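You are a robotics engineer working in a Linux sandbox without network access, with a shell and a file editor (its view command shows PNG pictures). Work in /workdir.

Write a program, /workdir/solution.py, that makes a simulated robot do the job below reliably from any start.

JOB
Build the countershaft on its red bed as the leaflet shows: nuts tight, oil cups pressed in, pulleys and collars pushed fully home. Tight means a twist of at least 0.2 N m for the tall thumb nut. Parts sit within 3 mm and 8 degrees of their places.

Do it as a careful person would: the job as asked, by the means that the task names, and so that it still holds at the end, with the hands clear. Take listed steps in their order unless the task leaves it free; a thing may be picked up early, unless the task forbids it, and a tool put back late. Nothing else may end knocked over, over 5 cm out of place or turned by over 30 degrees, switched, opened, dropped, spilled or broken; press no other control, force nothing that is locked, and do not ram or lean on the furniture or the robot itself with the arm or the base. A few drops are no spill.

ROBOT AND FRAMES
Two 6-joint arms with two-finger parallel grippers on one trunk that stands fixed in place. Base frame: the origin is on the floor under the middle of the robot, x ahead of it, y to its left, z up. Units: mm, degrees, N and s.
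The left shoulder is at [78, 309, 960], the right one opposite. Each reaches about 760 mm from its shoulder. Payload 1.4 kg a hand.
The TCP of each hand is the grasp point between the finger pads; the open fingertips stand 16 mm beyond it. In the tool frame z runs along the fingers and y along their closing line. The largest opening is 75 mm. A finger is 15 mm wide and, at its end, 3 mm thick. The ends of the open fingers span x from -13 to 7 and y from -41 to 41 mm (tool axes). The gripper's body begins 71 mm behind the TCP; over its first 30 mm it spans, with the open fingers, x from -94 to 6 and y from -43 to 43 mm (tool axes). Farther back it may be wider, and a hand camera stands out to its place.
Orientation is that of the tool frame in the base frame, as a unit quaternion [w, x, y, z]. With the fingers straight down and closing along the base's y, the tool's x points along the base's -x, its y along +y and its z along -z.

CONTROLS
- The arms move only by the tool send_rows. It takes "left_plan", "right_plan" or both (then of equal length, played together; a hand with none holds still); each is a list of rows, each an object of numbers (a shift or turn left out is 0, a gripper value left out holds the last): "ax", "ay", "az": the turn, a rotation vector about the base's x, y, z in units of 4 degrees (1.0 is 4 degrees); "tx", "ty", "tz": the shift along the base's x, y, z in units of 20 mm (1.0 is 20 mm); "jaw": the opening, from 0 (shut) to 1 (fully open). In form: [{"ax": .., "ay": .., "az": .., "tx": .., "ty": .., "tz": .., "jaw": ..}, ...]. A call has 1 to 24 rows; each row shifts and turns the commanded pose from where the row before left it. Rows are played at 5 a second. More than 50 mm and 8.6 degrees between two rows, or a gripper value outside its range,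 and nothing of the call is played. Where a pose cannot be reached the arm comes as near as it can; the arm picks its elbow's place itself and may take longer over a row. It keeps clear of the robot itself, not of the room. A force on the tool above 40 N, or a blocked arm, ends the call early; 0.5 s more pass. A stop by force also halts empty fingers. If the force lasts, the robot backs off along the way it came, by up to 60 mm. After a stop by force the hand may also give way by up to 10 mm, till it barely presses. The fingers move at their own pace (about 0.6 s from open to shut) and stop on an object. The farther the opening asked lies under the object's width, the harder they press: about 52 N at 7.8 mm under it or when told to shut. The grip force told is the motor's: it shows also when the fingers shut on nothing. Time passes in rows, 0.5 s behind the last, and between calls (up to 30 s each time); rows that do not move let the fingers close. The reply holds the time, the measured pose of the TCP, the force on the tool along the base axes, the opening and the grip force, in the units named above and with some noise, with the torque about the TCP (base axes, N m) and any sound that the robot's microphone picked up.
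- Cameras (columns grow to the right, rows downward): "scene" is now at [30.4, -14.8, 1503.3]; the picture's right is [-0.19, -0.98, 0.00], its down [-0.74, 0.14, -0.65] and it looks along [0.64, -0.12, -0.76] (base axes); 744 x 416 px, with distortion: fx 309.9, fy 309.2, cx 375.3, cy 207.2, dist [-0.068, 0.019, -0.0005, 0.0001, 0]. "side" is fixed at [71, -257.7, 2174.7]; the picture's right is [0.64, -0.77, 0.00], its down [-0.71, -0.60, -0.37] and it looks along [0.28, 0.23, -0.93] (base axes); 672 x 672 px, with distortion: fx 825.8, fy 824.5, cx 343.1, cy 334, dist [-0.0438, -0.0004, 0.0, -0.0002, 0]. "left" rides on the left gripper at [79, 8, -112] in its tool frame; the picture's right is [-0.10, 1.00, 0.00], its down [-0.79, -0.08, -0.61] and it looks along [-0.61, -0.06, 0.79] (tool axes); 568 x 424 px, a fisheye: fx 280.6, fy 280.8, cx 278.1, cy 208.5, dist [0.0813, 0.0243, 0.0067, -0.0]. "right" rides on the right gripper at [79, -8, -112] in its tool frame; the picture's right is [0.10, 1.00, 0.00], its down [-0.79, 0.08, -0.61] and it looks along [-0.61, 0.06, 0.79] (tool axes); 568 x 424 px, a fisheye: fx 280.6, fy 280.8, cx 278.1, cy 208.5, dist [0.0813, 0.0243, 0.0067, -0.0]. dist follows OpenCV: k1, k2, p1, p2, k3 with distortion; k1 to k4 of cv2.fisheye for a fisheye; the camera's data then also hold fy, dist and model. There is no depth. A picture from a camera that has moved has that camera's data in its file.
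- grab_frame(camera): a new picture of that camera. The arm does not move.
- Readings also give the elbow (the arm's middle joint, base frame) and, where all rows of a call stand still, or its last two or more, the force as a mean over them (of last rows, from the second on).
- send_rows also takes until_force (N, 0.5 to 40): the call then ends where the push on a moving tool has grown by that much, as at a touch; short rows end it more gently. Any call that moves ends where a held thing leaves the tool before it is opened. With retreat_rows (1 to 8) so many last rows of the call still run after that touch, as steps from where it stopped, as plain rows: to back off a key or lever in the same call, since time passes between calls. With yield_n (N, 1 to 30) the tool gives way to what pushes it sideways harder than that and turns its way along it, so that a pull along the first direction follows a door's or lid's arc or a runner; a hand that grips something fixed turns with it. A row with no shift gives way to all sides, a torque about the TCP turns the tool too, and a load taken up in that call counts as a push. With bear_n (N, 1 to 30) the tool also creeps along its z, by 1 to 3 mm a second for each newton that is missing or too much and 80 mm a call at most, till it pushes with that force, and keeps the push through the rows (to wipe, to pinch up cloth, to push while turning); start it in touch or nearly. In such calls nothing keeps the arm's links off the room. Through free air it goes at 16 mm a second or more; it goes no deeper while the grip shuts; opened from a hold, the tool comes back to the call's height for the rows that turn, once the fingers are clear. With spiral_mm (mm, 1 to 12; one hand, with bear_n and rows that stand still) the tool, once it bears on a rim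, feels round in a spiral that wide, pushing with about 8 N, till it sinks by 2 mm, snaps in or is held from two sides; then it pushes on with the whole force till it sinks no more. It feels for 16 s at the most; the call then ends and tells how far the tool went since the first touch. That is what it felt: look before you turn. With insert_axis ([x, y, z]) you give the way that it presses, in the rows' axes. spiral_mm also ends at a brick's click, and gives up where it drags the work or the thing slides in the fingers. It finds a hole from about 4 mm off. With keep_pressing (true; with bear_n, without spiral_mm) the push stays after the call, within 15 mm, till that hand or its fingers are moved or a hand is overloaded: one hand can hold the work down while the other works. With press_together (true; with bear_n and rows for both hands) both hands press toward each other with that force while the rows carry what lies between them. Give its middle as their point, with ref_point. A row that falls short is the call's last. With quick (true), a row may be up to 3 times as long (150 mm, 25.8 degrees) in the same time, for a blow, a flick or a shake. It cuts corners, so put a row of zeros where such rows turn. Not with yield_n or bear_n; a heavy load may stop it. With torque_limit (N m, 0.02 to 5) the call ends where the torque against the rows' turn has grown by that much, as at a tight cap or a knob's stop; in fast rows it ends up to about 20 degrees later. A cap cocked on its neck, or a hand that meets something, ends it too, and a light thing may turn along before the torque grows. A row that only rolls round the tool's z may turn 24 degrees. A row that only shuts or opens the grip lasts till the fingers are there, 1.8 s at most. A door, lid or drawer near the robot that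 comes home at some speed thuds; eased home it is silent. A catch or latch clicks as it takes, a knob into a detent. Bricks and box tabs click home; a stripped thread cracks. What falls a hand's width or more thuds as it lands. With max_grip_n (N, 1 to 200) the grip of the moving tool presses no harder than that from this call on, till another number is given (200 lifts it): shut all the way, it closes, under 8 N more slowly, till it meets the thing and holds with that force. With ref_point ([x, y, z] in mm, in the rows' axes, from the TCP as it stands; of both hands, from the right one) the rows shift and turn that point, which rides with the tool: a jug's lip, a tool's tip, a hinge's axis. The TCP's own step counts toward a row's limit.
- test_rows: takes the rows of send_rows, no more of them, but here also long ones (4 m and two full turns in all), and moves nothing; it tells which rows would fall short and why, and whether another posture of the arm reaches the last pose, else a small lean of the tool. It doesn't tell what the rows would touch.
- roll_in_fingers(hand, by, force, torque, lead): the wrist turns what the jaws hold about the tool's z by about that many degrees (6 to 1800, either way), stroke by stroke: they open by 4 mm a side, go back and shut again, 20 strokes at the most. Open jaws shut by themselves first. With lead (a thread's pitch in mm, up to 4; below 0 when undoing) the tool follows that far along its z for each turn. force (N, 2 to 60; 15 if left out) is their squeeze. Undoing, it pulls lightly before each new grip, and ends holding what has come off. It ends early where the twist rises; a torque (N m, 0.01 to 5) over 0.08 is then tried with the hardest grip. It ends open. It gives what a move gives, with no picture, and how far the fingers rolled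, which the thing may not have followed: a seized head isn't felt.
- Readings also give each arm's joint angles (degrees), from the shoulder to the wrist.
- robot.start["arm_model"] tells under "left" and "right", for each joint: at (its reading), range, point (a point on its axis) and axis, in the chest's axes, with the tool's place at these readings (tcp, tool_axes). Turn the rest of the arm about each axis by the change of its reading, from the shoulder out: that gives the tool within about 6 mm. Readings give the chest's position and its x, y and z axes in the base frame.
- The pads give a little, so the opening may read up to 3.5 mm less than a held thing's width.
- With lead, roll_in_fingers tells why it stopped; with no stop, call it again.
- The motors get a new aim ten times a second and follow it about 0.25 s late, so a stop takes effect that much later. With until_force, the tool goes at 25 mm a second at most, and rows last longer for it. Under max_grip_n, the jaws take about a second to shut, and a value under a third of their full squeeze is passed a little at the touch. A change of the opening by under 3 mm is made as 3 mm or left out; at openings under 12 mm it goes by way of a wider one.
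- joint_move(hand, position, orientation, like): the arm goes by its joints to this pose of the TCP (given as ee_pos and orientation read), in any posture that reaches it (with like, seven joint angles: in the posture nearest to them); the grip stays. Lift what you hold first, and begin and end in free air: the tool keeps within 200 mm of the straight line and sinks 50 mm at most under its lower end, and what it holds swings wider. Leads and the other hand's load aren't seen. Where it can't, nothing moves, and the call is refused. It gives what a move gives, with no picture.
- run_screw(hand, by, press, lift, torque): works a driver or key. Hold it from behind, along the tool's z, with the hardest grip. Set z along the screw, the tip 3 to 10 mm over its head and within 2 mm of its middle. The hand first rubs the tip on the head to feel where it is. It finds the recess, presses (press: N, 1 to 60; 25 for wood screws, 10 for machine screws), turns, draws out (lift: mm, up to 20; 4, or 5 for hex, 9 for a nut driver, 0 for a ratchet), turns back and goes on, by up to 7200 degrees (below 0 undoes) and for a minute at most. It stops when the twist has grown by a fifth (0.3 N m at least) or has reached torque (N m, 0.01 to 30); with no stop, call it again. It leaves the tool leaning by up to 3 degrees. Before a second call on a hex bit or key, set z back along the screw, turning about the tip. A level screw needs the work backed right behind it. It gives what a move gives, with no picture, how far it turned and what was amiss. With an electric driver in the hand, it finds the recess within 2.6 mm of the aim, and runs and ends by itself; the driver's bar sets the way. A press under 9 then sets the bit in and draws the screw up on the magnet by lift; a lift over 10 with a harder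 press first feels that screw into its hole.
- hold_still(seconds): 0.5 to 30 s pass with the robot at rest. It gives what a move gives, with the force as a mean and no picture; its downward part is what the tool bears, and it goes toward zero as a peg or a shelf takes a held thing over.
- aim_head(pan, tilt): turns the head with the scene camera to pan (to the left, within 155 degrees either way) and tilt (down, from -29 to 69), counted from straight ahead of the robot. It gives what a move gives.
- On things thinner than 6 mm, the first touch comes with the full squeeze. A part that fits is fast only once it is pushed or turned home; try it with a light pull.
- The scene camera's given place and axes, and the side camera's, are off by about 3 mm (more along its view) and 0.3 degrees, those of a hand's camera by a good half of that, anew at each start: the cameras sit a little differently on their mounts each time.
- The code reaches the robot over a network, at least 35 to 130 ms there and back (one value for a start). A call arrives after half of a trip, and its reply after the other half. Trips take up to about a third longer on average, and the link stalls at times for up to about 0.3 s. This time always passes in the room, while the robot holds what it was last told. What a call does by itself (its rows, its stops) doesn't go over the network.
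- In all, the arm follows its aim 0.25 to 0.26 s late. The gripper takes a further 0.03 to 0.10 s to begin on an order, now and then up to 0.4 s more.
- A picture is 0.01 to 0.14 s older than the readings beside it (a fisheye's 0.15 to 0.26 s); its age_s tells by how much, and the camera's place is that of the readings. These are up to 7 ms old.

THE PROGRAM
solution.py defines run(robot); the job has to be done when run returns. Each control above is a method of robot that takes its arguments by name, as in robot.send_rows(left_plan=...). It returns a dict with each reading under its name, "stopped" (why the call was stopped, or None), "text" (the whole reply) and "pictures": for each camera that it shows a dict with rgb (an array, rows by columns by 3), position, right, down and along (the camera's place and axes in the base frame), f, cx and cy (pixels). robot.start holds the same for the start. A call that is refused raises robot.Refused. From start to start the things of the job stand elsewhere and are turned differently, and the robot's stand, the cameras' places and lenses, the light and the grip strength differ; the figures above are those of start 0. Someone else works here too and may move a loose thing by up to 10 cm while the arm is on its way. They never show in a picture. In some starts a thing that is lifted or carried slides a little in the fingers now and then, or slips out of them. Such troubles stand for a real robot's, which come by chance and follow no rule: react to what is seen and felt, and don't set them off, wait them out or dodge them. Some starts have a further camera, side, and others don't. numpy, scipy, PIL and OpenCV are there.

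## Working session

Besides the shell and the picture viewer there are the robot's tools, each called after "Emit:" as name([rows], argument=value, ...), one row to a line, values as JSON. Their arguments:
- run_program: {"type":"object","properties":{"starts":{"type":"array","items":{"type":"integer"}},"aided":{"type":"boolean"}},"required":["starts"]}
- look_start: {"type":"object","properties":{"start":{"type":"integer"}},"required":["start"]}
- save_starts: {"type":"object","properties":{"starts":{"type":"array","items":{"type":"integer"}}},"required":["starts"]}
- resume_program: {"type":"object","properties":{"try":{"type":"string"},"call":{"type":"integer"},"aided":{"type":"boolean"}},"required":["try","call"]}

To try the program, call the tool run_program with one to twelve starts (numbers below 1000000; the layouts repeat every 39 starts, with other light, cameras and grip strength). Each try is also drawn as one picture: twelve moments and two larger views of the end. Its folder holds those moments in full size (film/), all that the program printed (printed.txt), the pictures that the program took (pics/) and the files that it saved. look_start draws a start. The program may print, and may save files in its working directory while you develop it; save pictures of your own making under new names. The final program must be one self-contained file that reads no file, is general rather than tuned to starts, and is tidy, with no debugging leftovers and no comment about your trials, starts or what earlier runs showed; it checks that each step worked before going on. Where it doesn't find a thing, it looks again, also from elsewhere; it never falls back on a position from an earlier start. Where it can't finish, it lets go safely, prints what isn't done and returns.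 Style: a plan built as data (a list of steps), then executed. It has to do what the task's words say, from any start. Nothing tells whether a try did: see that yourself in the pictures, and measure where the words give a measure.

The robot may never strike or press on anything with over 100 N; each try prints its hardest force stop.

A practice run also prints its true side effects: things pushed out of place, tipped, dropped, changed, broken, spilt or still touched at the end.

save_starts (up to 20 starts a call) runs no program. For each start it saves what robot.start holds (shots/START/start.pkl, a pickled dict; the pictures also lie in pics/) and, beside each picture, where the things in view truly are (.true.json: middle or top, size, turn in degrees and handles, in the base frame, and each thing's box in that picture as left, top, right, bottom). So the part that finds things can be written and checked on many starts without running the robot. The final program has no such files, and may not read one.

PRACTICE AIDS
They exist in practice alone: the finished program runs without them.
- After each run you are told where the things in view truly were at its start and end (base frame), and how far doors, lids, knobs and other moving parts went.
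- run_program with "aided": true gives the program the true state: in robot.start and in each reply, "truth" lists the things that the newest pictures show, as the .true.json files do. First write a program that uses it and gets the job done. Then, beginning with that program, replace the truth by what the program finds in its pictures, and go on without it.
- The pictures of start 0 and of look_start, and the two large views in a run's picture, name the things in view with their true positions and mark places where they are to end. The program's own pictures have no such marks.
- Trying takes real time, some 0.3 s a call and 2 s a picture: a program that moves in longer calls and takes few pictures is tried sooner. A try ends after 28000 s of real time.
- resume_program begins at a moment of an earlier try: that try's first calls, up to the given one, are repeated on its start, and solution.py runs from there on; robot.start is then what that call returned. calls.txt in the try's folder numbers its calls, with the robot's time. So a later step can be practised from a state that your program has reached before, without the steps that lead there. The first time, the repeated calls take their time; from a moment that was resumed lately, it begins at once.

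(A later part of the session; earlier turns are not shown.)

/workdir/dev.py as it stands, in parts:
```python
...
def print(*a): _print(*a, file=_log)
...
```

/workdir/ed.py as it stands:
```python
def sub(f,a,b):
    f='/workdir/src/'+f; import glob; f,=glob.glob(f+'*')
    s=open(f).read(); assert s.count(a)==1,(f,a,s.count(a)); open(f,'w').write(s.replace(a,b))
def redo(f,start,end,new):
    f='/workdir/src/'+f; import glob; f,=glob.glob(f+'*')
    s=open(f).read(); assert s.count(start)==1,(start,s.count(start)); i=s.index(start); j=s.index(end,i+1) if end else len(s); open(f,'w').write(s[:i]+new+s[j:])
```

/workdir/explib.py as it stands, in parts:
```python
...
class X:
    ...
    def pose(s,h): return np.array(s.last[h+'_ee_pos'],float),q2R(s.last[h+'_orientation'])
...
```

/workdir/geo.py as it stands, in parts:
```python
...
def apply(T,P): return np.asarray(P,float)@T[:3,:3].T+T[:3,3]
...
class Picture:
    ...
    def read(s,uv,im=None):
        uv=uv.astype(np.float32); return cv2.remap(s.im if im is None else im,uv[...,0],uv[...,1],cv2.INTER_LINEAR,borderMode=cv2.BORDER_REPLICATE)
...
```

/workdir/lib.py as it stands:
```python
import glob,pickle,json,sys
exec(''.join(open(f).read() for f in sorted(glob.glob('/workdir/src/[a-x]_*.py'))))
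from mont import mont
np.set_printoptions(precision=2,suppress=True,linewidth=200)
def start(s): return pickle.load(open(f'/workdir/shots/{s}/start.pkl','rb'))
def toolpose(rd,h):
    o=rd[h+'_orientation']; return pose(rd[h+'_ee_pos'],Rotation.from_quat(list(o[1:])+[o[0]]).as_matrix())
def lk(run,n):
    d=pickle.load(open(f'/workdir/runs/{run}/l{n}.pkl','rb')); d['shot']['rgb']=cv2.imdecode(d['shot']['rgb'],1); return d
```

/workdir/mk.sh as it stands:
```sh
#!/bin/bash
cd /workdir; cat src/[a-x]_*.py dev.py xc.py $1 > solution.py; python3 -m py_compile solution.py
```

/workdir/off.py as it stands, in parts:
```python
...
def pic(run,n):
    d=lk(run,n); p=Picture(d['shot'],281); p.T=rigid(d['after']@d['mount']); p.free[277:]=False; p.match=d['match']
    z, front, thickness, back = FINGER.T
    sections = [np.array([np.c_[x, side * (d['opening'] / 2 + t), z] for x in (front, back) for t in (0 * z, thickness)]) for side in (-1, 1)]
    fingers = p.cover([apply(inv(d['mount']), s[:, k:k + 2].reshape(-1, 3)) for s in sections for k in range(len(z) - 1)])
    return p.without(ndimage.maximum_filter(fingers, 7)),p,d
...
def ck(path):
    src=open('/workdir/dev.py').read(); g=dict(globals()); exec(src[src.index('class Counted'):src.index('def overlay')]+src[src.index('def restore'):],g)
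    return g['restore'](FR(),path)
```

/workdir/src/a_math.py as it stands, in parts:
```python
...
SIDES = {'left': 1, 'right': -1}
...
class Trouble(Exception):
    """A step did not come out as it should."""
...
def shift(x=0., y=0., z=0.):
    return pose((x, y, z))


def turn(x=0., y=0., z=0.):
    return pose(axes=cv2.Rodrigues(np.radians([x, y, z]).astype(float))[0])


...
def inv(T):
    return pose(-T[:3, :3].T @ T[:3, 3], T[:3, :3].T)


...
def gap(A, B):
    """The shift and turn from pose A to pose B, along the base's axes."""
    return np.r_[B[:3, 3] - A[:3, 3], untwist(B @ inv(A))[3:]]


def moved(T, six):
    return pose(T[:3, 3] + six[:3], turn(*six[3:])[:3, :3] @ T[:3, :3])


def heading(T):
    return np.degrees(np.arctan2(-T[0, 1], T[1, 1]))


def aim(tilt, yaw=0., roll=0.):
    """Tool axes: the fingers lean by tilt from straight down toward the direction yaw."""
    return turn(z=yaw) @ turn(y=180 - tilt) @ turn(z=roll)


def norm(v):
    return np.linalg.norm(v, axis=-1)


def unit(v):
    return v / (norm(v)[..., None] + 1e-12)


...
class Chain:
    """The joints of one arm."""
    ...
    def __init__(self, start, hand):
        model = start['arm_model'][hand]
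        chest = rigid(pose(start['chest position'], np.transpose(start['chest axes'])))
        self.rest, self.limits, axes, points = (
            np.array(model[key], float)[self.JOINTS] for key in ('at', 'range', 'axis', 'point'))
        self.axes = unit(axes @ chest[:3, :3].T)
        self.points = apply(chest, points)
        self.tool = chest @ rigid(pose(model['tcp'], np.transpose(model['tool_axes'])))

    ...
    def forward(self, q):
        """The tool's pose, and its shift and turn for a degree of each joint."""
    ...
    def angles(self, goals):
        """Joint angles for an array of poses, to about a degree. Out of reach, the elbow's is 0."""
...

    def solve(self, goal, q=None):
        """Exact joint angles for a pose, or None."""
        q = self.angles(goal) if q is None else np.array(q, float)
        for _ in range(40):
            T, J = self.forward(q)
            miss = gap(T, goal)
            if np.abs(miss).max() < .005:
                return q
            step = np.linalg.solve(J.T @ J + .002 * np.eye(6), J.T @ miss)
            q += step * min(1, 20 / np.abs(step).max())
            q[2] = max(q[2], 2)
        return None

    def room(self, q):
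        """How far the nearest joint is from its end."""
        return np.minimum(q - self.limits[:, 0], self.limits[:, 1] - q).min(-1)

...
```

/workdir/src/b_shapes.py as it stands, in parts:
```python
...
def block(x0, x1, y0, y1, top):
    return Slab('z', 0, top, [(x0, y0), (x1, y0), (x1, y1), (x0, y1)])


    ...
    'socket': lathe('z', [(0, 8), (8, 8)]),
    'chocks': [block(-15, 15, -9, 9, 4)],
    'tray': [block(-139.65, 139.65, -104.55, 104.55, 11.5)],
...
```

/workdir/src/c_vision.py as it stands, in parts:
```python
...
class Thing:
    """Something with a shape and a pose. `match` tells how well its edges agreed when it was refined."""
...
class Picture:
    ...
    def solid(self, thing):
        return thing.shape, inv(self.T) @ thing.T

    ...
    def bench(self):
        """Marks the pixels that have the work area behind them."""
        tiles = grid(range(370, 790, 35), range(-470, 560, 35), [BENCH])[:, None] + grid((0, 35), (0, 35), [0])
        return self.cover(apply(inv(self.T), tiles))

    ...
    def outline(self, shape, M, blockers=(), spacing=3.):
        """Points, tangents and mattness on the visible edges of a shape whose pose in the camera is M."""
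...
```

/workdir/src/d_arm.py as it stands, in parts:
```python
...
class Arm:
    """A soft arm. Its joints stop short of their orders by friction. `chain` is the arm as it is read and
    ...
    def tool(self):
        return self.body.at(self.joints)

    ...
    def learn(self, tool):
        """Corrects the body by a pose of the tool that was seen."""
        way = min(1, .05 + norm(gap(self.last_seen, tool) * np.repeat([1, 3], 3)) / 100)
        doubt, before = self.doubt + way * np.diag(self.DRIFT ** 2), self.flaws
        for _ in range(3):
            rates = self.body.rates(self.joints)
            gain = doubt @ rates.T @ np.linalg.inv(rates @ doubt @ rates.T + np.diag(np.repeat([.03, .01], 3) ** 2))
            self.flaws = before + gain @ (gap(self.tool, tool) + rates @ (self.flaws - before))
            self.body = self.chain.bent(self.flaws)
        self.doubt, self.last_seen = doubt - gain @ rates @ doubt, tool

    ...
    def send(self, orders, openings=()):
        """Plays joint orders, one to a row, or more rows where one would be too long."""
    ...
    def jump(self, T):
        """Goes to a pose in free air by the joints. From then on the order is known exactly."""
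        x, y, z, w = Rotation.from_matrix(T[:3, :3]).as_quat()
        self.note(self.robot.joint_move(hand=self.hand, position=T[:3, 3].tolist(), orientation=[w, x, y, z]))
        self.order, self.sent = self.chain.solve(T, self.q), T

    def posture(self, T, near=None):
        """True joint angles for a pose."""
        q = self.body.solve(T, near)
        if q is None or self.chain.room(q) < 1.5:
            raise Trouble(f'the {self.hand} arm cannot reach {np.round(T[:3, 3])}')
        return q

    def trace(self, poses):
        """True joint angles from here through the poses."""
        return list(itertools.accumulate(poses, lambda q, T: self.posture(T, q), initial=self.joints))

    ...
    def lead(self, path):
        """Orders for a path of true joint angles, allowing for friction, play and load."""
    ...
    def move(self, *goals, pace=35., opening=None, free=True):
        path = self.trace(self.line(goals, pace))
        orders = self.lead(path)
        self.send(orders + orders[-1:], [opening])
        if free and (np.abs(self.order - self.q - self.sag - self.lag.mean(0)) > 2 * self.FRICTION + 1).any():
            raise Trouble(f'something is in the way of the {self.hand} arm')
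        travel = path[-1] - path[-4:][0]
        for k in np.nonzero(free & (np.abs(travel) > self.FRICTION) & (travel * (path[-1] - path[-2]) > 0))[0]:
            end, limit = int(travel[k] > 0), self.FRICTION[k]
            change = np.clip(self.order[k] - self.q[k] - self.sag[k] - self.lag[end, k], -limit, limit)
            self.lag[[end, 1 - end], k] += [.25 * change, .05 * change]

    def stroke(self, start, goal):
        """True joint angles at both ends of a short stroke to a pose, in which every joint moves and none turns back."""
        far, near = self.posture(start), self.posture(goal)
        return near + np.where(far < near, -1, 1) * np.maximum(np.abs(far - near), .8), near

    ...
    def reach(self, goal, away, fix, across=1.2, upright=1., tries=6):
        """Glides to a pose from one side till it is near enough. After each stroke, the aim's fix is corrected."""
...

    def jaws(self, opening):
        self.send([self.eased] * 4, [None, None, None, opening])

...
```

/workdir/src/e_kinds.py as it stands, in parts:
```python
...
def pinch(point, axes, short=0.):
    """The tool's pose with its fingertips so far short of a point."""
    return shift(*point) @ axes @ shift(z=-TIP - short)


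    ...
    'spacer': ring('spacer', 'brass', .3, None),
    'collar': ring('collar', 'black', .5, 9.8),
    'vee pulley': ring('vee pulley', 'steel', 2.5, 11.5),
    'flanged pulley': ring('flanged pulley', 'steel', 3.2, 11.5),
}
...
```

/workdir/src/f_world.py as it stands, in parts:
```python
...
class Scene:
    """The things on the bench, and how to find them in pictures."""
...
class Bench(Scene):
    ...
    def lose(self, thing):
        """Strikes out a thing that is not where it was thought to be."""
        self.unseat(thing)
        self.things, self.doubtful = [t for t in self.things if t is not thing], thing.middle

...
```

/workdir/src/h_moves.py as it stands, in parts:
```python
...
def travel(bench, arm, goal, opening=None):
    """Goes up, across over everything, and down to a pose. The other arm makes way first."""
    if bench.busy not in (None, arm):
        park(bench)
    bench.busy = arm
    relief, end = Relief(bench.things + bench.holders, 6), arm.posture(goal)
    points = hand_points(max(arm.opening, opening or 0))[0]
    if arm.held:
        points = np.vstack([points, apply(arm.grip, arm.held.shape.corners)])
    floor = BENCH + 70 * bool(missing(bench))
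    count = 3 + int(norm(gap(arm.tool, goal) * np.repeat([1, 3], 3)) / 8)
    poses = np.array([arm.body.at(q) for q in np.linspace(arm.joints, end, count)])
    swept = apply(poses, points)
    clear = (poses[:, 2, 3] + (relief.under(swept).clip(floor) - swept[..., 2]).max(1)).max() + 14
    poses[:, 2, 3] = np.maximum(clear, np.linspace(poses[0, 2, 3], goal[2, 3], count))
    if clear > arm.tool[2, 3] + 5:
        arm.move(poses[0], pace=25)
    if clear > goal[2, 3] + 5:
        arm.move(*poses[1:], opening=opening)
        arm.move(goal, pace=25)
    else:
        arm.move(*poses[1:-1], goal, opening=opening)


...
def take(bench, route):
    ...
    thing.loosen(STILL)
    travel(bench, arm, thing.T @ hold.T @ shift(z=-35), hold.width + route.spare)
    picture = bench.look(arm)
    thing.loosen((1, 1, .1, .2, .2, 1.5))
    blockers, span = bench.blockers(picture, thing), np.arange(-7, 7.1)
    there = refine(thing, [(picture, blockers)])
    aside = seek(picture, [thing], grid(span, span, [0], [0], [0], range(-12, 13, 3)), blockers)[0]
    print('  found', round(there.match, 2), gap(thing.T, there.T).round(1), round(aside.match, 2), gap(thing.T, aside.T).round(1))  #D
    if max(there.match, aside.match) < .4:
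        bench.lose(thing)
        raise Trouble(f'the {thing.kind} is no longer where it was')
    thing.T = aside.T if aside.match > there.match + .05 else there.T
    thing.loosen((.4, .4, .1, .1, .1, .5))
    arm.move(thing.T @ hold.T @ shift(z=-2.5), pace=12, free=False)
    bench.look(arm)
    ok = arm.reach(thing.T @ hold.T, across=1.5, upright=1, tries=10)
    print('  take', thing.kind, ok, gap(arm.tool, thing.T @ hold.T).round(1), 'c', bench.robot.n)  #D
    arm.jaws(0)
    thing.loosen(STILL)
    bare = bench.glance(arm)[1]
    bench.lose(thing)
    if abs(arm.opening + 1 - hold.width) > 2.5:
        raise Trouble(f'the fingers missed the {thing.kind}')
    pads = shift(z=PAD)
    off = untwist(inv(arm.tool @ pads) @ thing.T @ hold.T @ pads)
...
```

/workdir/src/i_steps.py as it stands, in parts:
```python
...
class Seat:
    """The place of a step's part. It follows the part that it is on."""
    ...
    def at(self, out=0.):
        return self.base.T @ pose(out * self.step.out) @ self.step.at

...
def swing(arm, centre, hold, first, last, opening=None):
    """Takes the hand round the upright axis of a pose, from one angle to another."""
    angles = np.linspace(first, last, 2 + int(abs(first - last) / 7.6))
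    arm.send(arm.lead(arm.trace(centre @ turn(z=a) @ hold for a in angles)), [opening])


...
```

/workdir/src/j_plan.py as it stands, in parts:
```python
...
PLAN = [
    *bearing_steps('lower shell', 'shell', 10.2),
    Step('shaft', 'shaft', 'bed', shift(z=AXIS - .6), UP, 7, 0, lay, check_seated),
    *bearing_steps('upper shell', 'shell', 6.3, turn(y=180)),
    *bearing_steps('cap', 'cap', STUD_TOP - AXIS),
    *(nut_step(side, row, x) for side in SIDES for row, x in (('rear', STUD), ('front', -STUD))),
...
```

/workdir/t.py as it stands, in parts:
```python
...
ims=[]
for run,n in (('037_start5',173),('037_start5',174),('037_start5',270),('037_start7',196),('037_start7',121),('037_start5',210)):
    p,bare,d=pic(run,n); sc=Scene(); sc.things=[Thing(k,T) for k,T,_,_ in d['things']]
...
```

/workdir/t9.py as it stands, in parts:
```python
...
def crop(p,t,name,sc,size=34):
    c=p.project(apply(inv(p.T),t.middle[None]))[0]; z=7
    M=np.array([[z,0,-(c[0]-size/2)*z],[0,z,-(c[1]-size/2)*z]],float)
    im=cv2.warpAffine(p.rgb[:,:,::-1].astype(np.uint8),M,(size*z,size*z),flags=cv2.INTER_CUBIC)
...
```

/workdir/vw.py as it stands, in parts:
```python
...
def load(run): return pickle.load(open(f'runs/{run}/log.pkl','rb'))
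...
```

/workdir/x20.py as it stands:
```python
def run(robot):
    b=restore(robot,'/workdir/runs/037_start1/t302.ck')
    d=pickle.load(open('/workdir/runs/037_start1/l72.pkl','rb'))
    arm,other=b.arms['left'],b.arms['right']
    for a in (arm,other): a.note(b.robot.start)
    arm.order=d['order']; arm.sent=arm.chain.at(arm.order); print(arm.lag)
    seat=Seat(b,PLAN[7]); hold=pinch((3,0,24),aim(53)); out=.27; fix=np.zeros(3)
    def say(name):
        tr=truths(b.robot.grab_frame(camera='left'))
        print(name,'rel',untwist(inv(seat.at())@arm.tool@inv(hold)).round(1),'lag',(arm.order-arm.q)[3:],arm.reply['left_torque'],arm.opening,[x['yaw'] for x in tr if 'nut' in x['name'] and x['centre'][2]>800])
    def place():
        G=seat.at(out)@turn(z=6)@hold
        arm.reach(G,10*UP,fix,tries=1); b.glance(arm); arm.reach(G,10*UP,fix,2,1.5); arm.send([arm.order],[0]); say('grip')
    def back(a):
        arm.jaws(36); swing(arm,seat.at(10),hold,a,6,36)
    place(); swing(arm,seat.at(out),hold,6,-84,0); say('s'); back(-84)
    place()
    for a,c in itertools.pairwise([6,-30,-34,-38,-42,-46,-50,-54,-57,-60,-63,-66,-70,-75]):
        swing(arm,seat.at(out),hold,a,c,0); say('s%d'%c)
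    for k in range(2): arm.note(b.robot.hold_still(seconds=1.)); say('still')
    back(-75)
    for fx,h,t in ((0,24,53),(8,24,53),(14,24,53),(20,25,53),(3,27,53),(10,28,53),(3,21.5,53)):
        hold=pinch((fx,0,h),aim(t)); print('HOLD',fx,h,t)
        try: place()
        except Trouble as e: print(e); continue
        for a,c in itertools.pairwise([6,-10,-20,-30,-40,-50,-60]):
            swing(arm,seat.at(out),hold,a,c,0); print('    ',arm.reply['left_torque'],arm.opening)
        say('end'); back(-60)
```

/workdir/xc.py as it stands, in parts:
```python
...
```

```bash
cd /workdir; cat > t30.py <<'E'
from off import *
st=start(1); ch={h:Chain(st,h) for h in SIDES}
for run in ('037_start1','037_start7','037_start0'):
  for hand in SIDES:
    X=[];Y=[]
    for f in glob.glob(f'runs/{run}/l[0-9]*.pkl'):
        d=pickle.load(open(f,'rb'))
        if d['hand']!=hand: continue
        T,J=ch[hand].forward(d['q']); r=d['reply']
        tau=np.degrees(J[:3].T@np.array(r[hand+'_force']))/1000+J[3:].T@np.array(r[hand+'_torque'])
        X.append(np.radians(d['order']-d['q'])); Y.append(-tau)
    X=np.array(X);Y=np.array(Y)
    K=(X*Y).sum(0)/(X*X).sum(0); print(run,hand,len(X),K,(Y-X*K).std(0))
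b=ck('runs/037_start1/t302.ck'); arm=b.arms['left']; seat=Seat(b,PLAN[7]); hold=pinch((3,0,24),aim(53))
for a,free,slip in ((-61,[-0.35,1.29,-1.15,1.1,-0.21,-0.14],[-0.63,1.28,-0.58,0.78,-1.42,-1.79]),(-84,[-0.39,1.07,-0.55,0.45,-0.36,-0.27],[-0.72,1.11,-0.03,0.55,-1.26,-2.18]),(-16,[-0.36,-0.63,0.36,0.04,-0.8,-0.28],[-0.55,-0.9,0.72,-0.59,-1.53,-1.7]),(-39,[-0.44,-0.73,0.47,-0.1,-0.77,-0.39],[-0.63,-0.8,0.47,0.08,-2.04,-2.11])):
    q=arm.body.solve(seat.at()@turn(z=a)@hold); T,J=arm.body.forward(q)
    A=np.c_[np.degrees(J[:3].T)/1000,J[3:].T]
    for l in (free,slip,np.subtract(slip,free)):
        W=np.linalg.solve(A,Arm.STIFFNESS*np.array(l)); print(a,W,'about nut',(W[3:]+np.cross(T[:3,3]-seat.at()[:3,3],W[:3])/1000)[2].round(2))
E
python3 t30.py
```

```text
037_start1 left 40 [21.37 19.11 36.74 10.91  3.16  9.37] [0.34 0.66 0.49 0.35 0.12 0.06]
037_start1 right 34 [-8.6  30.17 47.65  7.85  3.45  3.6 ] [0.32 0.77 0.42 0.29 0.11 0.05]
037_start7 left 103 [26.73 18.15 31.34  1.22 -1.43  5.12] [0.37 0.71 0.48 0.39 0.15 0.06]
037_start7 right 121 [45.78 12.12 29.99  2.3   4.75  5.17] [0.33 0.66 0.52 0.4  0.14 0.06]
037_start0 left 106 [23.14 15.16 32.02  3.13 -0.63  4.65] [0.3  0.69 0.52 0.42 0.11 0.06]
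037_start0 right 92 [15.25 11.2  36.55 -5.99 -0.71  4.44] [0.28 0.79 0.48 0.44 0.1  0.06]
-61 [21.3  -4.19 -0.11  1.19  3.93 -1.42] about nut -1.52
-61 [15.08 -1.22 -1.27  0.58  2.58 -1.5 ] about nut -1.58
-61 [-6.23  2.97 -1.16 -0.61 -1.35 -0.08] about nut -0.06
-84 [21.52 -1.64  0.7   1.22  4.1  -2.85] about nut -3.03
-84 [12.5   1.14 -0.94  0.42  2.26 -2.2 ] about nut -2.31
-84 [-9.02  2.78 -1.64 -0.8  -1.84  0.65] about nut 0.72
-16 [-6.9   4.72  0.63 -0.73 -1.21 -0.81] about nut -0.86
-16 [-12.23   8.56   0.2   -1.2   -2.49  -1.67] about nut -1.76
-16 [-5.33  3.85 -0.44 -0.46 -1.28 -0.86] about nut -0.9
-39 [-8.08  4.49  0.86 -0.72 -1.34 -0.35] about nut -0.36
-39 [-7.93  5.71  1.12 -0.77 -1.3  -0.83] about nut -0.86
-39 [ 0.14  1.22  0.26 -0.04  0.05 -0.48] about nut -0.5
```

```bash
cd /workdir; python3 - <<'E'
s=open('x20.py').read()
i=s.index("    place()\n    for a,c")
s=s[:i]+'''    place(); swing(arm,seat.at(out),hold,6,-84,0); say('s'); back(-84)
    for fx,h,t in [(fx,h,53) for h in (21.5,24,27) for fx in (-4,0,3,7)]:
        hold=pinch((fx,0,h),aim(t))
        try:
            place(); R=[]
            for a,c in itertools.pairwise([6,-10,-20,-30,-40,-50,-60,-70]):
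                swing(arm,seat.at(out),hold,a,c,0); R.append([arm.reply['left_torque'][2],*(arm.order-arm.q)[[0,4,5]]])
            print('HOLD',fx,h,t,np.mean(R,0),np.array(R)[:,0]); say('end')
        except Trouble as e: print(e)
        back(heading(inv(seat.at())@arm.tool@inv(hold)))
'''
open('x20.py','w').write(s)
E
./mk.sh x20.py
```

```text
(no output)
```

Emit:
resume_program(try="037_start1", call=296, aided=true)

```text
start 1: the program ran to its end; ended at 864 s after 248 calls; force stops 0; side effects: none; picture: runs/043_start1/film.png
truly, at the start (base frame, mm): countershaft bed middle [637.0, 26.0, 786.0], turned -69.0 degrees; bearing shell middle [465.0, 212.0, 765.0], turned -90.0 degrees; bearing shell middle [530.0, 212.0, 761.0], turned -90.0 degrees; bearing cap middle [615.0, 212.0, 765.0], turned -90.0 degrees; bearing shell middle [465.0, -152.0, 765.0], turned -90.0 degrees; bearing shell middle [530.0, -152.0, 761.0], turned -90.0 degrees; bearing cap middle [615.0, -152.0, 765.0], turned -90.0 degrees; stepped countershaft middle [488.0, 32.0, 774.0], turned -97.0 degrees; brass spacer ring middle [465.0, 348.0, 765.0], turned -90.0 degrees; vee pulley middle [551.0, 348.0, 781.0], turned -90.0 degrees; black stop collar middle [636.0, 348.0, 767.0], turned -90.0 degrees; flanged belt pulley middle [499.0, -288.0, 779.0], turned -90.0 degrees; black stop collar middle [600.0, -288.0, 767.0], turned -90.0 degrees; tall thumb nut middle [465.0, 280.0, 766.0], turned -90.0 degrees; tall thumb nut middle [530.0, 280.0, 766.0], turned -90.0 degrees; oil cup middle [615.0, 280.0, 769.0], turned -90.0 degrees
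truly, at the end (base frame, mm): countershaft bed middle [637.0, 26.0, 786.0], turned -69.0 degrees; bearing shell middle [619.0, 77.0, 797.0], turned -69.0 degrees; bearing shell middle [616.0, 77.0, 814.0], turned -69.0 degrees; bearing cap middle [617.0, 77.0, 819.0], turned -69.0 degrees; bearing shell middle [658.0, -25.0, 797.0], turned -69.0 degrees; bearing shell middle [656.0, -26.0, 814.0], turned -69.0 degrees; bearing cap middle [657.0, -25.0, 819.0], turned -69.0 degrees; stepped countershaft middle [637.0, 26.0, 805.0], turned -69.0 degrees; brass spacer ring middle [465.0, 348.0, 765.0], turned -90.0 degrees; vee pulley middle [551.0, 348.0, 781.0], turned -90.0 degrees; black stop collar middle [635.0, 348.0, 767.0], turned -90.0 degrees; flanged belt pulley middle [499.0, -288.0, 779.0], turned -90.0 degrees; black stop collar middle [600.0, -288.0, 767.0], turned -90.0 degrees; tall thumb nut middle [646.0, 88.0, 832.0], turned -123.0 degrees; tall thumb nut middle [530.0, 280.0, 766.0], turned -90.0 degrees; oil cup middle [615.0, 280.0, 769.0], turned -90.0 degrees
```

```bash
cd /workdir; sed 's/ \+/ /g' runs/043_start1/log.txt | egrep "HOLD|^end|stopp" | sed 's/lag.*\] 2/ 2/' | cut -c1-160; grep glide runs/043_start1/log.txt | sed 's/[][]/ /g' | awk '{printf "%.1f ",$4}'
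```

```text
 ! send_rows ['stopped in row 3 (left hand): the held thing left the tool; the commanded pose is now the measured one']
stopped in row 3 (left hand): the held thing left the tool; the commanded pose is now the measured one
HOLD 0 21.5 53 [ 0.29 -0.53 -1.47 -1.55] [0.25 0.28 0.23 0.4 0.21 0.28 0.37]
end rel [ -1. -1.8 1.5 -0.2 0.2 -69. ]  23.2 [-112.0]
HOLD 3 21.5 53 [ 0.33 -0.51 -1.38 -1.61] [0.29 0.35 0.32 0.53 0.22 0.3 0.27]
end rel [ 0.1 -4.6 -0.6 0. -0.1 -68.9]  23.2 [-114.0]
HOLD 7 21.5 53 [ 0.3 -0.44 -1.59 -1.62] [0.17 0.36 0.25 0.43 0.22 0.36 0.28]
end rel [ -0.4 -0.1 -1.2 0. 0.8 -68.3]  23.2 [-116.0]
 ! send_rows ['stopped in row 3 (left hand): the held thing left the tool; the commanded pose is now the measured one']
stopped in row 3 (left hand): the held thing left the tool; the commanded pose is now the measured one
HOLD 0 24 53 [ 0.3 -0.5 -1.32 -1.57] [0.22 0.35 0.28 0.36 0.3 0.29 0.27]
end rel [ -1.4 -0.7 -0.1 -0.1 0.8 -68.4]  23.2 [-117.0]
HOLD 3 24 53 [ 0.34 -0.49 -1.55 -1.76] [0.23 0.34 0.28 0.45 0.43 0.22 0.41]
end rel [ -1. -0.5 0.4 0.1 0.8 -68.2]  23.2 [-118.0]
 ! send_rows ['stopped in row 3 (left hand): the held thing left the tool; the commanded pose is now the measured one']
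stopped in row 3 (left hand): the held thing left the tool; the commanded pose is now the measured one
 ! send_rows ['stopped in row 4 (left hand): the held thing left the tool; the commanded pose is now the measured one']
stopped in row 4 (left hand): the held thing left the tool; the commanded pose is now the measured one
HOLD 0 27 53 [ 0.32 -0.49 -1.36 -1.73] [0.3 0.32 0.4 0.32 0.3 0.22 0.41]
end rel [ -1.1 -1.4 -0.6 -0.4 0.6 -68.5]  23.2 [-121.0]
HOLD 3 27 53 [ 0.35 -0.44 -1.49 -1.83] [0.43 0.26 0.37 0.33 0.4 0.28 0.35]
end rel [ -0.9 -0.6 -1. -0.4 0.9 -68.5]  23.2 [-122.0]
HOLD 7 27 53 [ 0.32 -0.44 -1.59 -1.99] [0.3 0.27 0.33 0.3 0.44 0.27 0.36]
end rel [ -0.8 -0.1 -1.7 -0. 0.8 -68.1]  23.2 [-123.0]
-0.0 2.0 -2.9 -0.6 -2.0 2.0 -3.7 5.8 -0.4 2.2 -0.6 0.4 -3.2 3.5 1.5 -1.9 -1.2 -3.0 2.3 0.7 1.3 -1.4 0.9 -0.6 -4.3 3.5 -5.7 1.4 -1.5 -5.3 7.1 3.7 2.3 -4.0 2.5 2.2 -1.4 -0.2 0.6 0.5 -0.9 -2.1 3.9 2.0 -8.9 -0.5 
```

```bash
cd /workdir; cp -r src src_037_plus; python3 - <<'E'
from ed import *
redo('d','    def stroke(self','    def jaws(','''    def reach(self, goal, point=(0, 0, 0), across=1., upright=2.):
        """Comes to a pose, again and again and ever less exacting, till a point of the tool frame is near enough."""
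        extra = np.zeros(6)
        for leeway in np.linspace(.6, 2.6, 21).clip(1):
            miss = gap(self.tool @ shift(*point), goal @ shift(*point)) / leeway
            if norm(miss[:2]) < across and abs(miss[2]) < upright and norm(miss[3:]) < 2:
                return
            start, end = self.trace([goal])
            order = self.lead([start, end])[0] + extra * np.sign(end - start)
            self.send([order, order])
            stuck = np.abs(self.joints - start) < np.minimum(.3 * np.abs(end - start) - .03, .1)
            extra = np.where(stuck, np.minimum(extra + .15 * self.FRICTION, self.FRICTION), 0)

''')
sub('d','''        if free and (np.abs(self.order - self.q - self.sag - self.lag.mean(0)) > 2 * self.FRICTION + 1).any():
''','''        if free and apart(self.tool, self.body.at(path[-1])) > 30:
''')
sub('d','''        """True joint angles for a pose."""
        q = self.body.solve(T, near)
        if q is None or self.chain.room(q) < 1.5:
''','''        """True joint angles for a pose, or for one close to it."""
        q = self.body.solve(T, near)
        if apart(self.body.at(q), T) > 40:
''')
sub('d','self.chain.solve(T, self.q), T','self.chain.solve(T, self.q, -10), T')
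redo('a','    def solve(self','    def room(','''    def solve(self, goal, q=None, margin=2.5):
        """Exact joint angles for a pose, or for the nearest one that keeps the joints a margin off their ends."""
        low, high = self.limits.T + [[margin], [-margin]]
        q = np.clip(self.angles(goal) if q is None else q, low, high)
        for _ in range(40):
            T, J = self.forward(q)
            for _ in range(3):
                step = np.linalg.solve(J.T @ J + .002 * np.eye(6), J.T @ gap(T, goal))
                J = J * np.where(step < 0, q > low, q < high)
            size = np.abs(step).max()
            q = np.clip(q + step * 20 / max(size, 20), low, high)
            if size < .003:
                break
        return q

''')
sub('a','''        self.axes = unit(axes @ chest''','''        self.limits[2, 0] = 16  # the elbow is never straightened
        self.axes = unit(axes @ chest''')
sub('a','''def moved(T, six):''','''def apart(A, B):
    """How far two poses differ, with a degree counted as 3 mm."""
    return norm(gap(A, B) * np.repeat([1, 3], 3))


def moved(T, six):''')
sub('d','norm(gap(self.last_seen, tool) * np.repeat([1, 3], 3)) / 100','apart(self.last_seen, tool) / 100')
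sub('h','norm(gap(arm.tool, goal) * np.repeat([1, 3], 3)) / 8','apart(arm.tool, goal) / 8')
import re
s=open('src/f_world.py').read(); s=re.sub(r'\bapart\b','alone',s); open('src/f_world.py','w').write(s)
sub('e',"'black', .5, 9.8)","'black', .5, 11.)"); sub('e',"2.5, 11.5)","2.5, 13.)"); sub('e',"3.2, 11.5)","3.2, 13.)")
sub('b',"block(-15, 15, -9, 9, 4)","block(-15, 15, -9, 9, 5.4)")
sub('h','''    ok = arm.reach(thing.T @ hold.T, across=1.5, upright=1, tries=10)
    print('  take', thing.kind, ok, ''','''    arm.reach(thing.T @ hold.T, across=1.5, upright=1)
    print('  take', thing.kind, ''')
sub('h','''    if max(there.match, aside.match) < .4:
        bench.lose(thing)
        raise Trouble(f'the {thing.kind} is no longer where it was')
    thing.T = aside.T if aside.match > there.match + .05 else there.T
''','''    if max(there.match, aside.match) > .4:
        thing.T = aside.T if aside.match > there.match + .05 else there.T
    elif len(picture.outline(*picture.solid(thing), blockers)[0]) > 25:
        bench.lose(thing)
        raise Trouble(f'the {thing.kind} is no longer where it was')
''')
E
python3 - <<'E'
from off import *
st=start(1); c=Chain(st,'left'); print(c.limits, np.array(st['arm_model']['left']['range']))
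E
for f in 0 5 7 11 30; do echo start $f; awk '/^==/{p=($0~/oil cup/)} p' runs/037_start$f/log.txt | sed 's/ \+/ /g' | egrep "^==|air|peck" | sed 's/part \[[^]]*\]//; s/score.*//; s/\([0-9]\.[0-9]\)[0-9]/\1/g; s/ -*0\.[0-9]* *\]/]/g' | awk '/^ air/{printf "%s", $0; next} {print}' | cut -c1-200; done
```

```text
[[-148.  173.]
 [ -88.  118.]
 [  16.  175.]
 [ -88.   88.]
 [   2.  178.]
 [-118.  118.]] [[-148.  173.]
 [ -88.  118.]
 [   0.    0.]
 [   2.  175.]
 [ -88.   88.]
 [   2.  178.]
 [-118.  118.]]
start 0
== left oil cup left 
 air 4.2 [-0.1 0.1] [0. 0.] peck 0 -5.3 [ 0.3 -0.3] 
== right oil cup right 
 air 2.7 [-0.4 0.1] [0. 0.] peck 0 -5.5 [1.1 0.7] 
start 5
== left oil cup left 
 air 4.7 [ 0.2 -0.0] [0. 0.] peck 0 -5.4 [ 0.1 -0.0] 
== right oil cup right 
 air 0.0 [ 0.2 -0.2] [0. 0.] peck 0 -0.4 [4.0 1.1] 
 air 0.8 [-4.0 -2.1] [0. 0.] air 3.3 [0.6 0.0] [0. 0.] peck 2 -0.3 [3.7 1.8] 
 air 3.0 [-2.2 -1.1] [ 0.5 -0.0] air 4.3 [0.6 0.4] [ 0.5 -0.0] peck 4 -0.3 [2.5 0.4] 
 air 0.3 [-1.5 -1.1] [-0.5 -0.4] peck 5 -0.3 [0.5 0.2] 
 air 2.4 [-3.2 -0.3] [0.1 0.8] air 5.8 [0.8 1.2] [0.1 0.8] peck 7 -0.4 [2.3 2.4] 
 air -1.2 [-2.6 -3.4] [ 0.5 -0.8] air 1.9 [ 0.9 -1.1] [ 0.5 -0.8] peck 9 -0.4 [3.2 0.4] 
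 air 2.4 [-2.8 -0.4] [-1.0 0.2] peck 10 -0.5 [1.2 2.4] 
 air 2.7 [-3.9 -1.4] [ 1.0 0.5] air 2.7 [0.6 0.1] [ 1.0 0.5] peck 12 -0.4 [3.8 1.7] 
 air -0.8 [-1.7 -1.3] [-0.4 -1.2] peck 13 -0.5 [2.2 0.7] 
 air 2.8 [-4.1 -2.3] [-0.5 1.3] air 3.7 [-1.8 1.5] [-0.5 1.3] peck 15 -0.6 [0.8 2.6] 
== right oil cup right 
 air 1.0 [-0.5 -1.3] [0. 0.] air -0.3 [ 0.2 -0.2] [0. 0.] peck 1 -0.1 [3.0 0.8] 
 air 0.4 [-2.0 0.0] [0. 0.] air 2.2 [ 0.1 -0.6] [0. 0.] peck 3 -0.1 [2.0 0.6] 
 air -0.4 [-0.5 -1.5] [ 0.5 -0.0] air 4.2 [ 0.1 -0.0] [ 0.5 -0.0] peck 5 -0.1 [2.5 1.0] 
 air 2.9 [-2.8 -0.9] [-0.5 -0.4] air 3.9 [-0.3 -0.9] [-0.5 -0.4] peck 7 -0.1 [2.2 1.0] 
 air 0.9 [-2.4 -0.7] [0.1 0.8] air 4.8 [0.4 0.9] [0.1 0.8] peck 9 -0.1 [0.5 1.3] 
 air 3.3 [-0.9 -1.8] [ 0.5 -0.8] peck 10 -0.0 [ 1.4 -0.0] 
 air 1.8 [-4.2 -1.2] [-1.0 0.2] air 1.0 [-0.8 0.6] [-1.0 0.2] peck 12 -5.7 [1.2 3.2] 
start 7
== left oil cup left 
== left oil cup left 
 air 0.9 [-0.6 2.5] [0. 0.] air 0.0 [-0.2 -0.4] [0. 0.] peck 1 -5.4 [ 0.6 -1.2] 
== right oil cup right 
 air 2.1 [-0.4 0.0] [0. 0.] peck 0 -5.6 [2.2 0.1] 
start 11
== left oil cup left 
 air 2.4 [1.1 0.6] [0. 0.] air 3.5 [ 0.4 -1.0] [0. 0.] peck 1 -5.7 [ 0.9 -0.2] 
== right oil cup right 
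 air 3.3 [-0.6 0.6] [0. 0.] peck 0 0.0 [0.9 2.1] 
 air 6.0 [-0.7 -1.0] [0. 0.] air 6.1 [ 0.2 -0.6] [0. 0.] peck 2 0.1 [ 1.4 -0.2] 
 air 6.0 [ 0.6 -1.1] [ 0.5 -0.0] peck 3 0.0 [ 0.7 -0.1] 
 air 5.3 [-2.0 -2.1] [-0.5 -0.4] air 3.5 [-1.4 0.1] [-0.5 -0.4] peck 5 0.2 [0.0 1.0] 
 air 3.0 [-1.7 -0.4] [0.1 0.8] air 4.2 [0.5 1.6] [0.1 0.8] peck 7 0.1 [2.1 3.2] 
 air 5.0 [-0.6 -1.6] [ 0.5 -0.8] peck 8 -0.0 [ 1.0 -0.1] 
 air 2.7 [-2.9 -2.2] [-1.0 0.2] air 6.3 [-0.5 0.3] [-1.0 0.2] peck 10 0.1 [0.3 1.9] 
 air 2.3 [-0.8 -1.6] [1.0 0.5] air 4.7 [1.1 0.9] [1.0 0.5] peck 12 -5.4 [2.0 0.6] 
start 30
== left oil cup left 
 air 3.4 [0.7 1.0] [0. 0.] air 2.4 [-0.1 -0.4] [0. 0.] peck 1 -5.3 [ 0.5 -0.4] 
== right oil cup right 
 air 5.5 [1.6 1.4] [0. 0.] air 3.6 [-0.4 -0.1] [0. 0.] peck 1 0.0 [0.5 0.2] 
 air 3.9 [-1.6 -0.5] [0. 0.] air 4.1 [ 0.2 -0.3] [0. 0.] peck 3 -0.0 [1.1 1.3] 
 air 4.4 [-0.3 -1.] [ 0.5 -0.0] peck 4 -5.3 [2.3 0.] 
```

```bash
cd /workdir; awk '/^==/{p=($0~/right oil cup/)} p' runs/037_start30/log.txt | sed 's/ \+/ /g; s/true-est.*//' | cut -c1-170 | head -48
```

```text
== right oil cup right score -6.1 [ 618.4 -216.93 768.8 ] z [ 0.7 0.11 -0.71] [ 0.7 0.09 -0.71] stop None c 708 t 1366.5
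 look 144 c712 r m0.68 d [ 0.2 1.2 -0.4 0.1 -0. 0. ] p 1.0
 found 0.68 [ 0.7 0.1 0. -0. 0. -0.1] 0.69 [ 0.9 0.1 -0. -0. 0. 3. ]
 look 145 c714 r m0.66 d [ 0.4 1.2 -0.2 -0. 0. 0.2] p -0.3
 take oil cup True [ 0.7 0.5 0.1 0.2 -0. 0. ] c 721
 look 146 c723 r m0.66 d [-0.3 -0.8 -0.1 -0. -0.1 -0.2] p 1.0
 opening 16.0 59.0 off [-1. 1.3 0.7 -0.2 0.1 -0.1]
 held 0.43 [ 0.2 0.2 0.1 0. -0. 0. ] 
 look 147 c725 r m0.70 d [-0.4 0.1 0.5 -0. -0.1 -0.1] p 1.0
 grip 0.41 0.4 [ 0.9 0. -0.3 -0. 0.7 -0. ]
 held 0.41 [ 0. 0.1 -0. 0. -0.1 0. ] 
 look 148 c728 r m0.77 d [ 0.1 -0.4 -0.1 -0.1 0.2 0.2] p 1.0
 grip 0.42 0.47 [-4.1 0. 1.4 0. -1.6 0. ]
 held 0.42 [-0. 0.2 0.3 0. 0. 0. ] 
 air 5.5 [1.64 1.4 0.01] [0. 0. 0.]
 air 3.6 [-0.47 -0.16 -0. ] [0. 0. 0.]
 look 149 c735 r m0.78 d [ 0.5 -0.6 -0.2 0.1 0. 0. ] p 0.6
 held 0.44 [-0. 0. 0.1 -0. 0. 0. ] 
 peck 1 0.0 [0.59 0.25 0. ] part [ 0.58 0.24 7.02 0.28 -0.73 -0.41]
 air 3.9 [-1.67 -0.53 -0. ] [0. 0. 0.]
 air 4.1 [ 0.22 -0.33 0. ] [0. 0. 0.]
 look 150 c743 r m0.78 d [ 0.1 -0.2 0. 0.1 0. 0. ] p 0.3
 held 0.45 [-0. 0. -0. -0. 0.1 0. ] 
 peck 3 -0.0 [1.19 1.31 0.01] part [ 1.17 1.3 7.01 0.11 -0.81 -0.56]
 look 151 c745 r m0.77 d [-0.8 0.6 -0.9 -0.4 -0.1 -0.1] p -0.9
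 grip 0.51 0.53 [ 0.9 0.1 -0.3 0. 5.9 0. ]
 held 0.51 [-0. 0.1 0.1 0. 0. 0. ] 
 air 4.4 [-0.32 -1. -0. ] [ 0.5 -0.04 0. ]
 look 152 c749 r m0.77 d [0.2 0.4 1.1 0.3 0. 0.1] p 1.0
 held 0.49 [ 0. -0. 0. 0. -0. -0.] 
 peck 4 -5.3 [2.32 0. 0.01] part [ 2.32 0. 1.69 0.41 -0.62 -0.04]
 press 10 [ 1.77 0.2 1.68 0.21 -0.45 0.11] [0.8, 0.7, 9.2]
 press 15 [ 0.65 -0.27 0.9 0.05 -0.11 0.11] [0.8, -0.6, 14.9]
 ! send_rows ['heard: snap']
 press 20 [-0.05 -0.9 -1.63 -0.16 0.03 -0.01] [-0.1, 0.1, 18.7]
 look 153 c756 r m0.78 d [ 0.1 -0.2 0.2 -0.1 -0.1 0.1] p 1.0
 gauge oil cup 0.64 0.66 [ 0.05 -0.1 0.45 0.17 -2.32 0.03]
CHECKPOINT s12 call 756 clock 1431.8 real 2586
```

```bash
cd /workdir; cat t9.py
```

```text
from off import *
import lib,time
lib.print=lambda *a:None
def crop(p,t,name,sc,size=34):
    c=p.project(apply(inv(p.T),t.middle[None]))[0]; z=7
    M=np.array([[z,0,-(c[0]-size/2)*z],[0,z,-(c[1]-size/2)*z]],float)
    im=cv2.warpAffine(p.rgb[:,:,::-1].astype(np.uint8),M,(size*z,size*z),flags=cv2.INTER_CUBIC)
    pts=p.outline(*p.solid(t),sc.blockers(p,t),2)[0]
    if len(pts):
        for u,v in p.project(pts)*z+M[:,2]: cv2.circle(im,(int(u),int(v)),1,(255,255,0),-1)
    return np.ascontiguousarray(im[::-1,::-1])
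if __name__=='__main__':
  rows=[]
  for s in ('11','22','24'):
    run='031_start'+s; b=ck(f'runs/{run}/stock.ck')
    sc=Scene(); sc.things=[Thing(t.kind,t.T) for t in b.things if t.kind in FURNITURE]
    P={n:pic(run,n)[0] for n in (2,3,4,5,6,7)}
    c=[t for t in sc.candidates(P[7],['spacer'],False) if t.middle[0]<500][0]
    row=[]
    for n,p in P.items():
        tr=refine(Thing(c.kind,c.T,(1,1,0,0,0,1)),[(p,sc.blockers(p,c))],(1.5,1,.7))
        im=crop(p,tr,'',sc,50); cv2.putText(im,'%d %.2f %.2f'%(n,sc.evidence([p],c),tr.match),(5,15),0,.5,(255,255,255)); row.append(im)
    print(s,c.middle,heading(c.T)); rows.append(np.hstack(row))
  cv2.imwrite('v/m.jpg',np.vstack(rows))
```

```bash
cd /workdir; cat > hc.py <<'E'
# hc.py run n n n : crops of the held thing with outline
from t9 import *
def heldcrop(run,n,size=70):
    m,p,d=pic(run,n); sc=Scene(); sc.things=[Thing(k,T) for k,T,*_ in d['things']]
    t=Thing(d['held'][0],d['after']@d['held'][1]) if d['held'] else min(sc.things,key=lambda t:norm(t.middle-apply(d['after'],(0,0,16))))
    im=crop(p,t,'',sc,size); cv2.putText(im,f'{run[4:]} {n}',(5,15),0,.5,(255,255,255)); return im
if __name__=='__main__':
    ims=[];run=None
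    for a in sys.argv[1:]:
        if '_' in a: run=a
        else: ims.append(heldcrop(run,int(a)))
    while len(ims)%4: ims.append(0*ims[0])
    cv2.imwrite('v/m.jpg',np.vstack([np.hstack(ims[i:i+4]) for i in range(0,len(ims),4)]),[1,92])
E
python3 hc.py 037_start30 144 145 146 147 148 149 151 152
```

```text
(no output)
```

View /workdir/v/m.jpg

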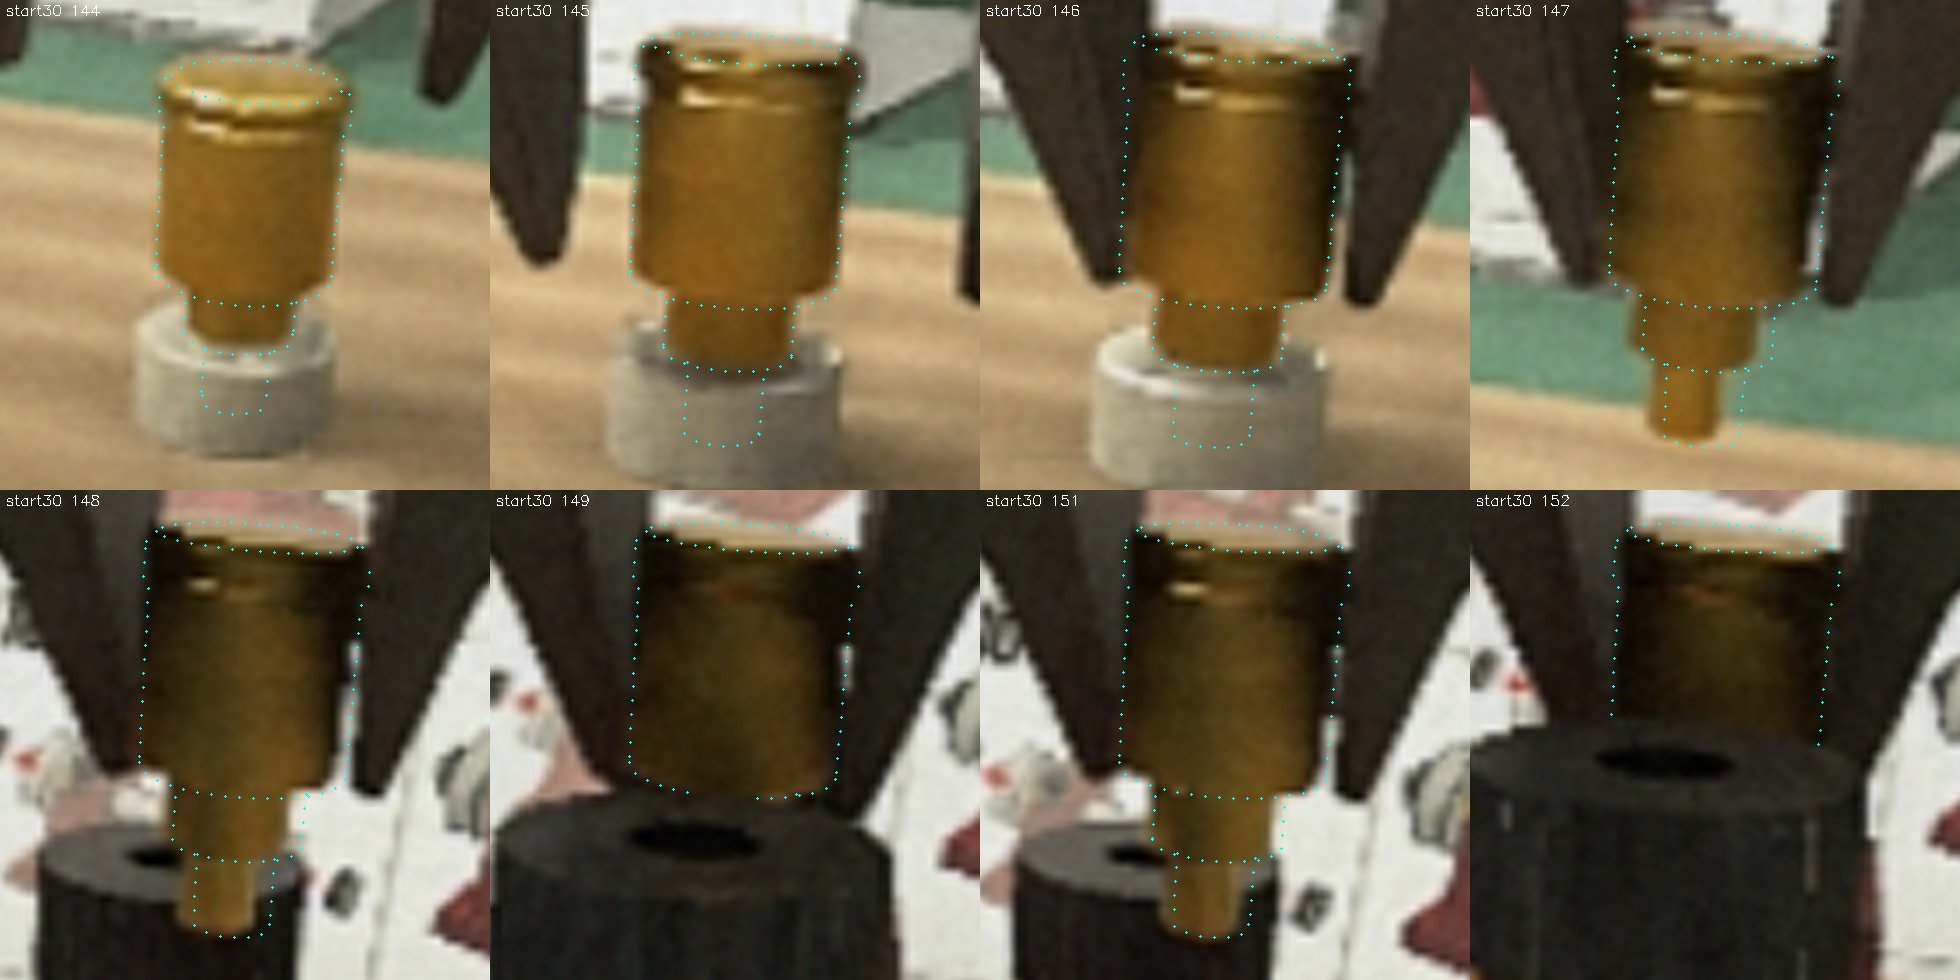

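```bash
cd /workdir; python3 - <<'E'
import re,glob,collections
for f in sorted(glob.glob('/workdir/runs/037_start*/log.txt')):
    c=collections.defaultdict(list)
    for l in open(f):
        m=re.match(r'== \w+ (.*) (left|right) score',l)
        if m: k,h=m[1],m[2]
        m=re.match(r'  opening .* off \[(.*)\]',l)
        if m: v=m[1].split(); c[h].append(k.split()[-1][:3]+' '+v[1])
    for h in c: print(f[22:30],h[0],' '.join(c[h]))
E
```

```text
t0/log.t l she -0.6 she -0.4 cap -0.3 nut -0.3 nut -0.7 cup -0.2 spa 0.2 pul 0.1 col -0.
t0/log.t r she -0.6 she -0.4 she -0.3 she -0.2 cap -0. nut -0.1 nut -0.4 cup -0.3 pul -0.1 col 0.1
t1/log.t l she -0.1 she -0.7 cap -0. nut 0.4
t1/log.t r she 0.4 she -0. she -0.1 cap -0.1
t11/log. l she 0.1 she -0.3 cap -1.8 nut -0.6 nut -0.2 cup -0.7 spa -0.4 pul 0.1 col 0.1
t11/log. r she 0.5 she -0.1 she -0.1 cap 0. nut 0.2 nut -0.1 cup -0.3 pul -0.2 col -1.5
t18/log. l she -0.7 she -0.3 she -0.1 she -1.3 she -1.8 cap -0. cap 1.4 nut -0.1 nut -0.
t18/log. r cap -0.4 cap -0. nut -0.5 nut -0.1 nut 1.2
t25/log. l she 1. she -0.5 she -0.1 cap 0.1 nut 0.4 nut 0.1
t25/log. r she 0.2 she 0.1 she -0.3 cap 0. nut -0.4
t30/log. l she -0.1 she -0.1 cap 0.1 cap 0.9 nut -0.2 nut -0.1 cup -0.4 spa 0.4
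t30/log. r she 0.4 she -0. she -0.2 cap 1. cap -0.1 cap 0. nut 0.2 nut 0.9 cup 1.3
t5/log.t l she -1.1 she -0.7 she -0.3 she -0.3 cap -0.1 cap 0. nut 0. nut -0.1 cup -0.5 spa 0. pul -0.1 col -0.2 col 0.5
t5/log.t r she -0.1 she -0.9 she 0. she 0.7 she -1.4 she -0.1 she 0.2 cap 0.1 nut -0.4 nut 0.2 cup -0.9 cup -0.3 pul 0.2 col -0.1 col 0.7
t7/log.t l she -0.6 she -0.3 cap -0.2 nut 0.3 nut -0.2 cup 0.3 spa 0.2 pul -0. col 0.1
t7/log.t r she -0.2 she 0. she 0.6 cap 0.1 nut 0.6 nut 0.9 cup -0.1 pul 0.1 pul 0.1 col 0.3 col 0.8 col -0.3
```

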